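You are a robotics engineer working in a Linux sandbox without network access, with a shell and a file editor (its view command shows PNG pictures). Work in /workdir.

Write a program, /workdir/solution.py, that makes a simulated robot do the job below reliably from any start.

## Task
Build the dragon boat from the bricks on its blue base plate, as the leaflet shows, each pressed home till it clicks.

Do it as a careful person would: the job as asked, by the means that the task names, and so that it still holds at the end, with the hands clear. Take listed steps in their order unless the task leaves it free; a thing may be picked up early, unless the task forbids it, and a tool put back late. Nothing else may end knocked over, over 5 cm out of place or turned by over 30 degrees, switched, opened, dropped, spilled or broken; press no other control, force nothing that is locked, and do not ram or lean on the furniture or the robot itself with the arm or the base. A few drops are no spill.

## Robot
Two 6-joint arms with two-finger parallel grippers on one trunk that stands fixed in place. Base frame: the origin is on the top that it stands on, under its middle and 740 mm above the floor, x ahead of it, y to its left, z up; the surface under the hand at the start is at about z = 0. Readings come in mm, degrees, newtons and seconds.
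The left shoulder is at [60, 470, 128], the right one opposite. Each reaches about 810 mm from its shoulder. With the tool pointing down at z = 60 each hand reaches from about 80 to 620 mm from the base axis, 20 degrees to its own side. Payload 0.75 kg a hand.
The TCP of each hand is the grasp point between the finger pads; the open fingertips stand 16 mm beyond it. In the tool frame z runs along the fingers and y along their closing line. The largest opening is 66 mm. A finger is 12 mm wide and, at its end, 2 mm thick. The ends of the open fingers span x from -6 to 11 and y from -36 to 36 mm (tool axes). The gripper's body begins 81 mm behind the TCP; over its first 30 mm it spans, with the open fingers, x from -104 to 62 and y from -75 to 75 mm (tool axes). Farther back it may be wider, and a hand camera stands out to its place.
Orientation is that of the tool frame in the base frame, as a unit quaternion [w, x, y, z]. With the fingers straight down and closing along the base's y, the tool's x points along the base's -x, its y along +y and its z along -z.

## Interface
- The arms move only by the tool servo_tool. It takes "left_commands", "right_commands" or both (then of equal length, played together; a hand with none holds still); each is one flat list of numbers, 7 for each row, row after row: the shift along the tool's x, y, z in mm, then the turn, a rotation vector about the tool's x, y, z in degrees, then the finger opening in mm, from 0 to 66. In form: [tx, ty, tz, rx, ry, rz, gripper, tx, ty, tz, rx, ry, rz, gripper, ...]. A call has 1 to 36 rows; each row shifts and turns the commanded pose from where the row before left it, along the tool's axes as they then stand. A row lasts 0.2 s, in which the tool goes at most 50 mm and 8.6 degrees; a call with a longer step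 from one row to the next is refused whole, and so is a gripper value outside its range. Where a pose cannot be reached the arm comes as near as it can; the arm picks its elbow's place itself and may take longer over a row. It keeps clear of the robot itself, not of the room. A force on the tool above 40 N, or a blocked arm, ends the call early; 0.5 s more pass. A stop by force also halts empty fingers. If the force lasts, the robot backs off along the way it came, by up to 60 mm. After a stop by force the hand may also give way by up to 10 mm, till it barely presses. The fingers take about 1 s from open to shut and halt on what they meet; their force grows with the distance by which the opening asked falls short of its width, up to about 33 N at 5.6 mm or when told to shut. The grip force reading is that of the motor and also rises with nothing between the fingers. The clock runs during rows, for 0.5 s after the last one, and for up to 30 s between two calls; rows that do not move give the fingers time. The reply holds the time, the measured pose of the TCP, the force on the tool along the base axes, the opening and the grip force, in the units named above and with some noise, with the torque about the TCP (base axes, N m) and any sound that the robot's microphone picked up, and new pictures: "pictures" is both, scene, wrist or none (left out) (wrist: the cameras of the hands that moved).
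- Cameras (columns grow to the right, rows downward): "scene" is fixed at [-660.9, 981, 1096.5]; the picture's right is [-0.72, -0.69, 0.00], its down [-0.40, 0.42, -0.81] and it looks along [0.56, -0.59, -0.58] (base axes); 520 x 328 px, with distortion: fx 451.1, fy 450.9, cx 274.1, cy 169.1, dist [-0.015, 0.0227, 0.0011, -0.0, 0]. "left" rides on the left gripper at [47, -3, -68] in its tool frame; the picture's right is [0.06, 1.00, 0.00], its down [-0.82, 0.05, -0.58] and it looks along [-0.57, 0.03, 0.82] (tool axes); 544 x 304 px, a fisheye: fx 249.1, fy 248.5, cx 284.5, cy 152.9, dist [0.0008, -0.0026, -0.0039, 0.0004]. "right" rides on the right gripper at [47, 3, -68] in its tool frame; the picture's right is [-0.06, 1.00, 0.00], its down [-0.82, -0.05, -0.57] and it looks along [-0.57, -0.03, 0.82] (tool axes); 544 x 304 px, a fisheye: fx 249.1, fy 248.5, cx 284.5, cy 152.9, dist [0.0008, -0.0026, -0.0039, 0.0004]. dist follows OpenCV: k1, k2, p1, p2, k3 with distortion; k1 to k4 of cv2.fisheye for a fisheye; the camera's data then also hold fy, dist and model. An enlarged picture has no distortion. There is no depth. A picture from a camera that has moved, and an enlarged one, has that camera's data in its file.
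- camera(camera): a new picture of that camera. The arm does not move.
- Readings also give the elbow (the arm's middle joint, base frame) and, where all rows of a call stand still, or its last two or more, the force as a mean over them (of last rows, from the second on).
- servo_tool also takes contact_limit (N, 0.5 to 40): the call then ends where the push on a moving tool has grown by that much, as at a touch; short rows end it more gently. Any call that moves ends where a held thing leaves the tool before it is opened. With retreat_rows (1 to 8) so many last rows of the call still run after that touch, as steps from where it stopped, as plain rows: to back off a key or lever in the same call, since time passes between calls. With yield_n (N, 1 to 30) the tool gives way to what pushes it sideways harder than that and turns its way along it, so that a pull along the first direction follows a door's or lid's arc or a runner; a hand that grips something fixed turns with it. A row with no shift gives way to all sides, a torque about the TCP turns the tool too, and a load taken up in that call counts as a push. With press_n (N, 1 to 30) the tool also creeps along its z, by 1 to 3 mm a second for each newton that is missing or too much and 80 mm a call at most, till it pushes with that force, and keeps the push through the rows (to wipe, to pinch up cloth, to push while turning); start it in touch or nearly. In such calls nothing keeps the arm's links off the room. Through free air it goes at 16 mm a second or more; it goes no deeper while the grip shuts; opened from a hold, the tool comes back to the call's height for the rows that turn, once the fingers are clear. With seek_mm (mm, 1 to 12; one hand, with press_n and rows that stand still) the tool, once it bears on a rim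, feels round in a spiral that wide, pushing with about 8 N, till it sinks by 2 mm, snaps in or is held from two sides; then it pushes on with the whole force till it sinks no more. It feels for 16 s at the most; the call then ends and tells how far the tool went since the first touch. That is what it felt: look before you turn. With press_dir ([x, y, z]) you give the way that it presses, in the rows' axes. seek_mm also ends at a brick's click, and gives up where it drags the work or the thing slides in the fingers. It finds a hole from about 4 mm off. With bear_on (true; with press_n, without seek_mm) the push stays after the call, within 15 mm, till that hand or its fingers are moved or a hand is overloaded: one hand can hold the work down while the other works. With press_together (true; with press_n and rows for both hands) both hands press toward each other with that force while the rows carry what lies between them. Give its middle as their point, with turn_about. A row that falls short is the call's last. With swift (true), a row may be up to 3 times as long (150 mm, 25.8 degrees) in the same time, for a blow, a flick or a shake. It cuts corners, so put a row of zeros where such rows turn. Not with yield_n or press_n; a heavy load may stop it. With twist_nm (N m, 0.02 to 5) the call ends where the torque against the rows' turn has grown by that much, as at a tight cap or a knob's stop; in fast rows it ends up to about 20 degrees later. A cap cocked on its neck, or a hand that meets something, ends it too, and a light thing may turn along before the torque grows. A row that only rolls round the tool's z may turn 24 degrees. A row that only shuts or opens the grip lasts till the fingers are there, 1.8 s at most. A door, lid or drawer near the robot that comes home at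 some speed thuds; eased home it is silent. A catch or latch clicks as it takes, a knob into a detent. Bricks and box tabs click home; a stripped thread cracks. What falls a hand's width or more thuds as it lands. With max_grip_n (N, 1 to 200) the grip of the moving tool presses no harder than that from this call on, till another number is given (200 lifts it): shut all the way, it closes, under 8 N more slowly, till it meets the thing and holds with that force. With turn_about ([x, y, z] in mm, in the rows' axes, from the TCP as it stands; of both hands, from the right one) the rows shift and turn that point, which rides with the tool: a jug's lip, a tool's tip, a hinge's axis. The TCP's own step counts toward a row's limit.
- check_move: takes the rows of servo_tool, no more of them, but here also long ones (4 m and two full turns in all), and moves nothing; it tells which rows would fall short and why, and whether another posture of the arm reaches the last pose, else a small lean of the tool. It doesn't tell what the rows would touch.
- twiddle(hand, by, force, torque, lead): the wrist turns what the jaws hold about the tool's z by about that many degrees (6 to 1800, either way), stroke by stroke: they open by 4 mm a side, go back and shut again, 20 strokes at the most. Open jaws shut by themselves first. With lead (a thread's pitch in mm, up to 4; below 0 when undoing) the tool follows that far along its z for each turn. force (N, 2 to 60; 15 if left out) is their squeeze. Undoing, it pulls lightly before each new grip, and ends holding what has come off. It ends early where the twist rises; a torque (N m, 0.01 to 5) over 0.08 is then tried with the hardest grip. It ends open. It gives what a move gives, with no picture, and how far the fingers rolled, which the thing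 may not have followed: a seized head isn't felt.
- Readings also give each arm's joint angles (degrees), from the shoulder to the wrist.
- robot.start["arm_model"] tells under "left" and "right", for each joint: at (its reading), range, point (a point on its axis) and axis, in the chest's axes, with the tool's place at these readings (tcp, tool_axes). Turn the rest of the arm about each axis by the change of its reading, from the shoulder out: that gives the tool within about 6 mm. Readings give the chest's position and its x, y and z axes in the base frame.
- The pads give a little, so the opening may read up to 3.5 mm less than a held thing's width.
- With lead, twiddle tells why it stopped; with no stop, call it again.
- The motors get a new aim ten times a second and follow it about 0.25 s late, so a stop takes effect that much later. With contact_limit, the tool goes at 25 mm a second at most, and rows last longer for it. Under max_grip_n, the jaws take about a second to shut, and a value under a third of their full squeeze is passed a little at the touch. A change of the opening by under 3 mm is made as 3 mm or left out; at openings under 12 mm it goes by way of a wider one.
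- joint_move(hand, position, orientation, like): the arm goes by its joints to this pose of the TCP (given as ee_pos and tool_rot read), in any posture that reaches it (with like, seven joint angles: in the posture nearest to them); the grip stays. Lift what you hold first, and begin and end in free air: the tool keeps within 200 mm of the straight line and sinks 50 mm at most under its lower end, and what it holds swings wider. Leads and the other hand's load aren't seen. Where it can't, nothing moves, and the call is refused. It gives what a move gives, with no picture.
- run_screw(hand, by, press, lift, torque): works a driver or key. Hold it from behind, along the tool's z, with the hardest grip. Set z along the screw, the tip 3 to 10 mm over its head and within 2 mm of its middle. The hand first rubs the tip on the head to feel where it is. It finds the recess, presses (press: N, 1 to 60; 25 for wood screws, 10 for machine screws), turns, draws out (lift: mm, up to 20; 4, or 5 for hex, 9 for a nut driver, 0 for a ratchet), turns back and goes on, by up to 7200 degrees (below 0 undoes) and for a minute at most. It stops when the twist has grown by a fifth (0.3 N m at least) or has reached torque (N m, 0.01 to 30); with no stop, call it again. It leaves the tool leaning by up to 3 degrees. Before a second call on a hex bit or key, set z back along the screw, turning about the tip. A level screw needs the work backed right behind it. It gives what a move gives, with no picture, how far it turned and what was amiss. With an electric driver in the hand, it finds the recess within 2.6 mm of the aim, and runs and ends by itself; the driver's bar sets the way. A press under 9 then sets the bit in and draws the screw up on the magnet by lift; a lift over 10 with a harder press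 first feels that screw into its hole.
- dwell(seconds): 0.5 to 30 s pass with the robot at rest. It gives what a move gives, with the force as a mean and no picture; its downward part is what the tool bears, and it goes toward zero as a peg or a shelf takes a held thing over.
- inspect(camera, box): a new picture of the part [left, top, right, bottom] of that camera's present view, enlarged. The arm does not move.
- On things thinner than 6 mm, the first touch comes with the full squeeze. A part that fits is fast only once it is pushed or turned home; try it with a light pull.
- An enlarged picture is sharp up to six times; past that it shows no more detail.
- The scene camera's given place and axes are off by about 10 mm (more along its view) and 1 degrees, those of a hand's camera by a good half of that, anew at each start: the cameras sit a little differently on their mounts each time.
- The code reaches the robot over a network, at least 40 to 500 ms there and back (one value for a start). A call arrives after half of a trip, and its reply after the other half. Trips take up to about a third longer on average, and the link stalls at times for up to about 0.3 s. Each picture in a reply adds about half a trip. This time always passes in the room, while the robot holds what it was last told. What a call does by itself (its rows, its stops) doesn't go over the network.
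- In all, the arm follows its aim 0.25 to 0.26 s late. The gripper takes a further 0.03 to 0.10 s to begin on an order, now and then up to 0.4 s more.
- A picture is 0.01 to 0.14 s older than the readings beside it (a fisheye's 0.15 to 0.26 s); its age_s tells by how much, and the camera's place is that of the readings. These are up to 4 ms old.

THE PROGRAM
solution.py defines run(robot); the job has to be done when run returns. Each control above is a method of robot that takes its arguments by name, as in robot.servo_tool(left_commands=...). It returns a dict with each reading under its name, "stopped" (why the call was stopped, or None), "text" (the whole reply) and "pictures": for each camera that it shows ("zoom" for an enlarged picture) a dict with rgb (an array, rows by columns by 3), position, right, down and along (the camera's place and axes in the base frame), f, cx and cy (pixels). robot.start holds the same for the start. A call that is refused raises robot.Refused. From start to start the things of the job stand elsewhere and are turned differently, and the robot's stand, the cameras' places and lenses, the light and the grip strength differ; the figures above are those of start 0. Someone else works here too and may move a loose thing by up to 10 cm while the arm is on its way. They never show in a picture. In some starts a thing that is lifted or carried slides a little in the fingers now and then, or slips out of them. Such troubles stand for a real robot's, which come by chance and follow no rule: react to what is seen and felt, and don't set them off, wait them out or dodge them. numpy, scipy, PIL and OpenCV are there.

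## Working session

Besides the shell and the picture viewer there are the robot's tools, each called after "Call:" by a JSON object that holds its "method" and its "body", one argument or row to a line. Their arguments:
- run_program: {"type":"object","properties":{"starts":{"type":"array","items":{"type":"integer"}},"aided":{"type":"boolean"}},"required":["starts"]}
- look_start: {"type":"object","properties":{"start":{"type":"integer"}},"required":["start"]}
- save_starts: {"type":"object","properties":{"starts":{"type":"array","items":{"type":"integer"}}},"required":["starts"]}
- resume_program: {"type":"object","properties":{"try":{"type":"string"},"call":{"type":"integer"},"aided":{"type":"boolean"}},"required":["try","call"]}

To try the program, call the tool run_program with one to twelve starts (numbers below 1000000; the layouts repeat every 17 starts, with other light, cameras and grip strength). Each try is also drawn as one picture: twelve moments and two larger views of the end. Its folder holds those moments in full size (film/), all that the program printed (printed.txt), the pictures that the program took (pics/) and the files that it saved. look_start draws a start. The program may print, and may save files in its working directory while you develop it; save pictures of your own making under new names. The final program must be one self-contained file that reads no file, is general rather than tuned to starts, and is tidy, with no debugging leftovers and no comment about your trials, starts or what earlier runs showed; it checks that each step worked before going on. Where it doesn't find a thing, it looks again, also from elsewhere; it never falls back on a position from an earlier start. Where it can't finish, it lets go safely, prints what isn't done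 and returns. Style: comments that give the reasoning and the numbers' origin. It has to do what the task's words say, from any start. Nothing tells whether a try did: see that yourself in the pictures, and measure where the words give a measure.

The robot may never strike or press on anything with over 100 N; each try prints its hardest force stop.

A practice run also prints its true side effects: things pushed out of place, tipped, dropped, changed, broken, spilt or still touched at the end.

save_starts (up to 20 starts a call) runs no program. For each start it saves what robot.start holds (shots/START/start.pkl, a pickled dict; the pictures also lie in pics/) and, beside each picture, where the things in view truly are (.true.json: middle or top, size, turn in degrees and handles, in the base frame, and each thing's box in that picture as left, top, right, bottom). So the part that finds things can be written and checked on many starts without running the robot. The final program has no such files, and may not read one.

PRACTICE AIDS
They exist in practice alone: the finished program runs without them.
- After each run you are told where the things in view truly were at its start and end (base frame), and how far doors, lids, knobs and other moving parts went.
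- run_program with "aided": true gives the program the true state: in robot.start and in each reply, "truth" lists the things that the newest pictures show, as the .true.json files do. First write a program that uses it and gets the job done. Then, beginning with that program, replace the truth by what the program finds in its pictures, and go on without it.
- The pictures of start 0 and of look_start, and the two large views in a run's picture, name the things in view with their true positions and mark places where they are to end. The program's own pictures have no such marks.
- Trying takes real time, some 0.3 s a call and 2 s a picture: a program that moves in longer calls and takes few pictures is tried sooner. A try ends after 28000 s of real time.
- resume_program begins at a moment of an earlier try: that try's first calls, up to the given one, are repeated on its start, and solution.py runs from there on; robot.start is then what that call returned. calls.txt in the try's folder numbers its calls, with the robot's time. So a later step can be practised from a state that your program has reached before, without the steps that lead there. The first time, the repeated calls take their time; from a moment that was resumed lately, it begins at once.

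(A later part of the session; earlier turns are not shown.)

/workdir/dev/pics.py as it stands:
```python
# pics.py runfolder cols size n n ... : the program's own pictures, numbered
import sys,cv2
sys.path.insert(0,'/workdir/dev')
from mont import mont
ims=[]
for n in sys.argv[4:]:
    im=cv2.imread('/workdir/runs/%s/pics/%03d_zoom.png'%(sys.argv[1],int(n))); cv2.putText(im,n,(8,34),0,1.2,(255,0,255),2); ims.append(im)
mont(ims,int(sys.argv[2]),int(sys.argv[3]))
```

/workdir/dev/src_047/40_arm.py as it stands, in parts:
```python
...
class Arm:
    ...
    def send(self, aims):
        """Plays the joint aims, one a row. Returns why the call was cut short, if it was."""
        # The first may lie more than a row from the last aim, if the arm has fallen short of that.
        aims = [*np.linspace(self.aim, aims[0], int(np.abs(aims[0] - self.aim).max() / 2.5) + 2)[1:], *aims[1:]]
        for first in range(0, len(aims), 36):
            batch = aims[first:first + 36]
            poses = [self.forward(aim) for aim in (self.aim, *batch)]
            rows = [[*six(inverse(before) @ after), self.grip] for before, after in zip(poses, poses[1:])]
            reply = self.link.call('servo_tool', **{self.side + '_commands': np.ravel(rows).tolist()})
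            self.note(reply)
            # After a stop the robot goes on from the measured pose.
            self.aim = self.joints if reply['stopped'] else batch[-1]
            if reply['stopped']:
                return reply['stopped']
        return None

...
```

View /workdir/tmp/a.png

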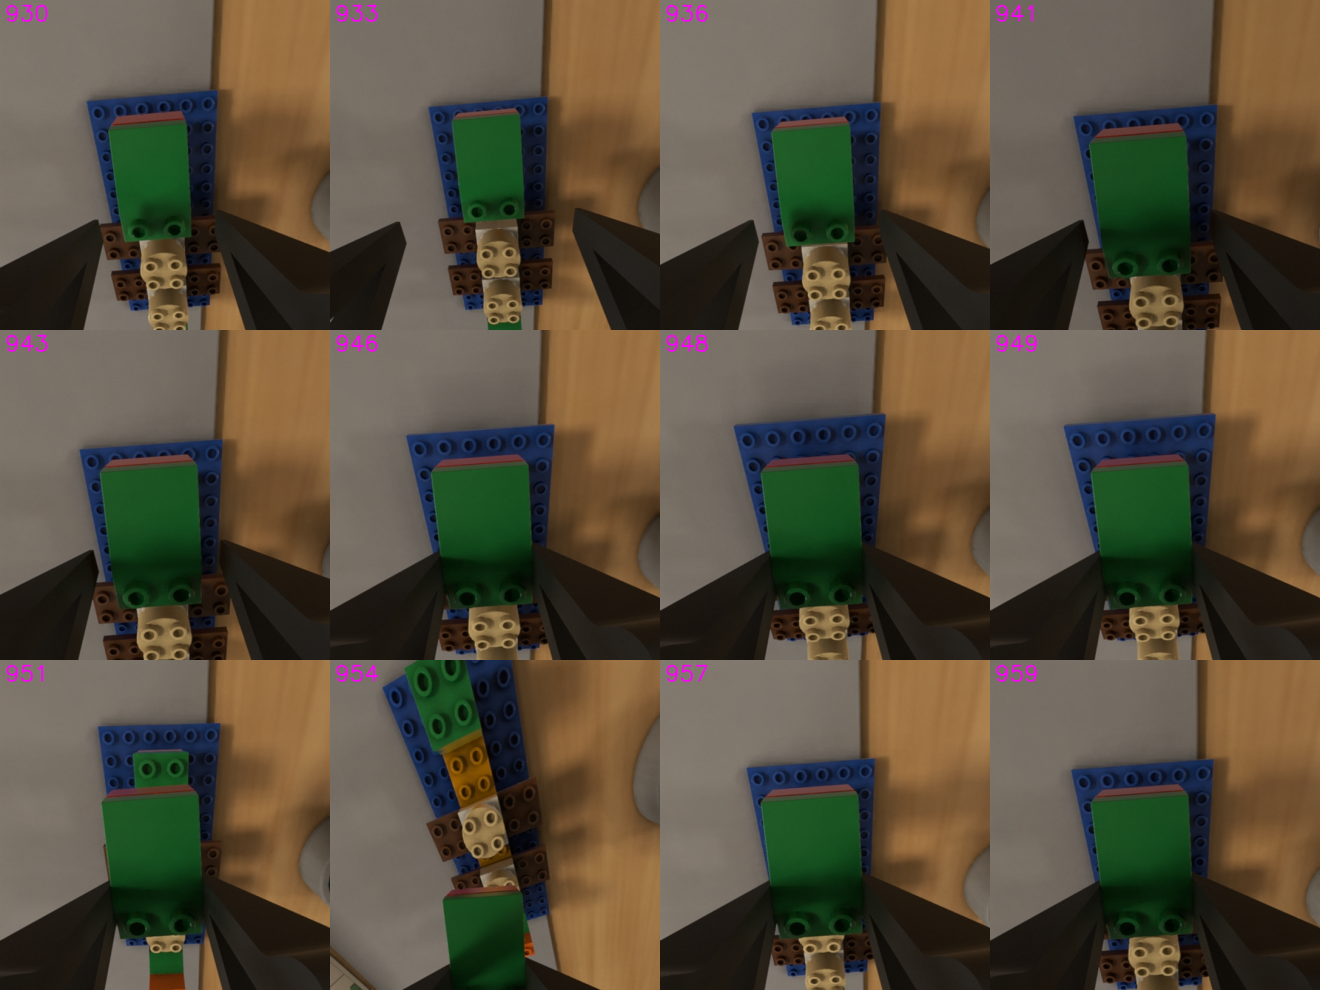

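```bash
cd /workdir && A=$(ls runs/047_start540982/pics | grep zoom.png | sed 's/_zoom.png//' | sort -n); echo $A | tr ' ' '\n' | awk '$1>=850' | tr '\n' ' '; echo; L=$(echo $A | tr ' ' '\n' | awk '$1>=870 && $1<=933' | tail -15); python dev/pics.py 047_start540982 5 300 $L; sed -n '770,896p' runs/047_start540982/calls.txt | tr '\n' ';' | sed 's/servo_tool/s/g; s/ s / /g; s/inspect/I/g'
```

```text
851 854 858 862 864 872 877 881 883 886 890 892 895 903 905 910 915 919 930 933 936 941 943 946 948 949 951 954 957 959 963 975 979 983 985 989 994 998 1001 1003 1008 1011 1015 1018 1021 1029 1032 
770 1530.5 s;771 1532.2 s;772 1534.8 s;773 1534.8 I;774 1537.2 s;775 1542.4 s;776 1544.3 s;777 1551.1 s;778 1551.1 I;779 1553.4 s;780 1555.3 s;781 1557.3 s;782 1559.2 s;783 1559.3 I;784 1561.7 s;785 1563.6 s;786 1565.6 s;787 1567.5 s;788 1569.5 s;789 1571.4 s;790 1573.4 s;791 1573.4 I;792 1575.4 s;793 1577.8 s;794 1577.8 I;795 1581.0 s;796 1588.7 s;797 1591.9 s;798 1591.9 I;799 1594.4 s;800 1596.4 s;801 1598.3 s;802 1598.4 I;803 1600.1 s;804 1600.1 I;805 1601.8 s;806 1604.0 s;807 1605.3 s;808 1607.1 s;809 1609.7 s;810 1611.6 s;811 1613.6 s;812 1613.6 I;813 1615.9 s;814 1622.1 s;815 1624.8 s;816 1624.9 I;817 1627.1 s;818 1629.0 s;819 1631.0 s;820 1631.0 I;821 1633.4 s;822 1633.5 I;823 1635.5 s;824 1637.8 s;825 1637.9 I;826 1640.9 s;827 1646.0 s;828 1648.0 s;829 1648.0 I;830 1650.5 s;831 1650.5 I;832 1652.4 s;833 1653.4 s;834 1653.4 I;835 1655.3 s;836 1656.7 s;837 1657.9 s;838 1659.1 s;839 1661.2 s;840 1663.4 s;841 1665.5 s;842 1665.6 I;843 1667.1 s;844 1667.1 I;845 1669.0 s;846 1671.5 s;847 1673.5 s;848 1675.6 s;849 1675.7 I;850 1678.0 s;851 1680.0 s;852 1681.9 s;853 1683.9 s;854 1683.9 I;855 1686.2 s;856 1688.1 s;857 1690.1 s;858 1690.1 I;859 1692.4 s;860 1694.6 s;861 1696.7 s;862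 1698.9 s;863 1700.2 s;864 1702.6 s;865 1704.5 s;866 1706.5 s;867 1708.6 s;868 1708.7 I;869 1710.9 s;870 1713.3 s;871 1713.3 I;872 1716.7 s;873 1718.6 s;874 1718.6 I;875 1721.0 s;876 1723.0 s;877 1725.0 s;878 1726.9 s;879 1727.0 I;880 1728.9 s;881 1729.0 I;882 1731.0 s;883 1733.3 s;884 1733.4 I;885 1735.8 s;886 1735.8 I;887 1736.1 I;888 1737.9 s;889 1737.9 I;890 1741.0 s;891 1743.0 s;892 1743.0 I;893 1746.8 s;894 1748.8 s;895 1748.8 I;896 1751.3 s;
```

View /workdir/tmp/a.png

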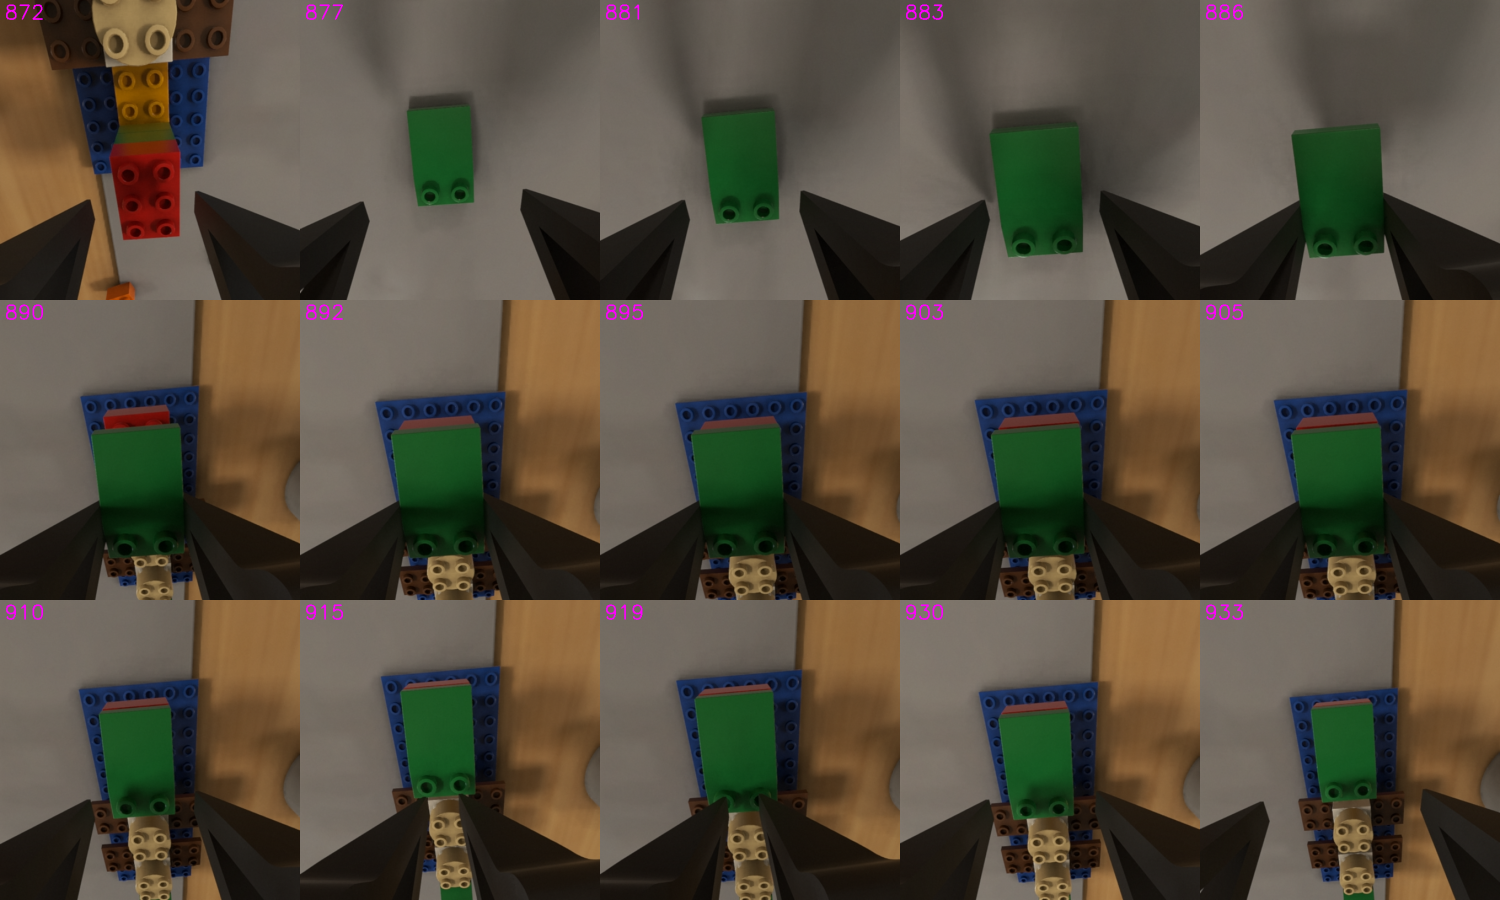

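```bash
cd /workdir && md5sum solution.py dev/final_047.py && wc -l solution.py && python -m py_compile solution.py && echo compiled && grep -nE "open\(|pickle|np\.load|imread|truth|\.true|imwrite|\.save\(" solution.py | head; ls -d */047_* 047_* 2>/dev/null | head -20; python dev/pics.py 047_start540982 5 300 963 975 979 983 985 1008 1018 1029 1032
```

```text
dba99c0f2762c4bd6cad77d507ad6894  solution.py
dba99c0f2762c4bd6cad77d507ad6894  dev/final_047.py
2087 solution.py
compiled
1302:    # A brick may be seen up to 5 mm too low, and the hand that follows it is then no lower in truth.
runs/047_start510002
runs/047_start525492
runs/047_start540982
runs/047_start556474
runs/047_start571962
runs/047_start587444
runs/047_start602929
runs/047_start618420
runs/047_start633912
runs/047_start649384
runs/047_start664874
runs/047_start680357
```

View /workdir/tmp/a.png

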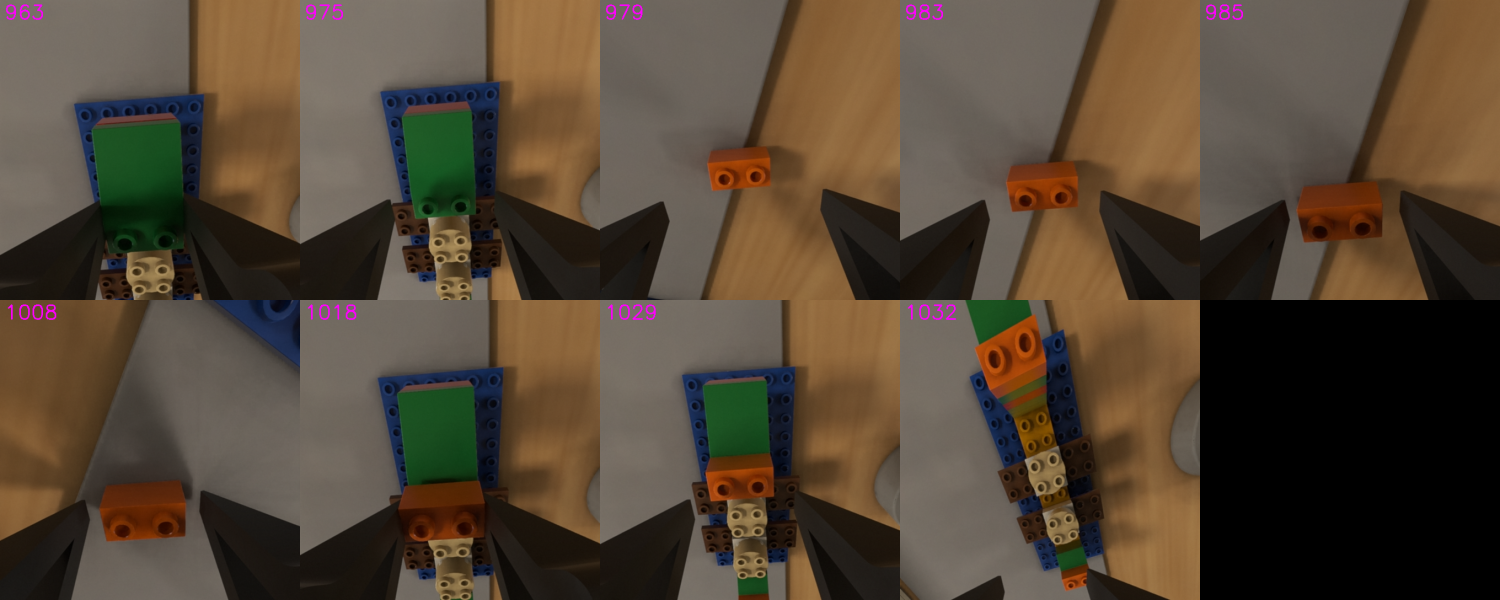

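```bash
cd /workdir && ls runs/047_start540982 && for d in runs/047_*; do echo "== $d"; cat $d/printed.txt | cut -c1-200 | tail -8; done
```

```text
calls.txt
film
film.png
pics
printed.txt
solution.py
== runs/047_start510002
Trying again: the red 2x3 brick is not where it was seen.
The dragon boat is built.
== runs/047_start525492
Trying again: the red 2x4 brick is not where it was seen.
The dragon boat is built.
== runs/047_start540982
Trying again: the boat is not where it was seen.
The dragon boat is built.
== runs/047_start556474
The dragon boat is built.
== runs/047_start571962
The dragon boat is built.
== runs/047_start587444
The dragon boat is built.
== runs/047_start602929
Trying again: the green 2x2 brick is not where it was seen.
The dragon boat is built.
== runs/047_start618420
The dragon boat is built.
== runs/047_start633912
Trying again: the red 2x4 brick looks otherwise from close by.
The dragon boat is built.
== runs/047_start649384
Trying again: the brown 2x6 plate has slid in the fingers.
The dragon boat is built.
== runs/047_start664874
The dragon boat is built.
== runs/047_start680357
The dragon boat is built.
```

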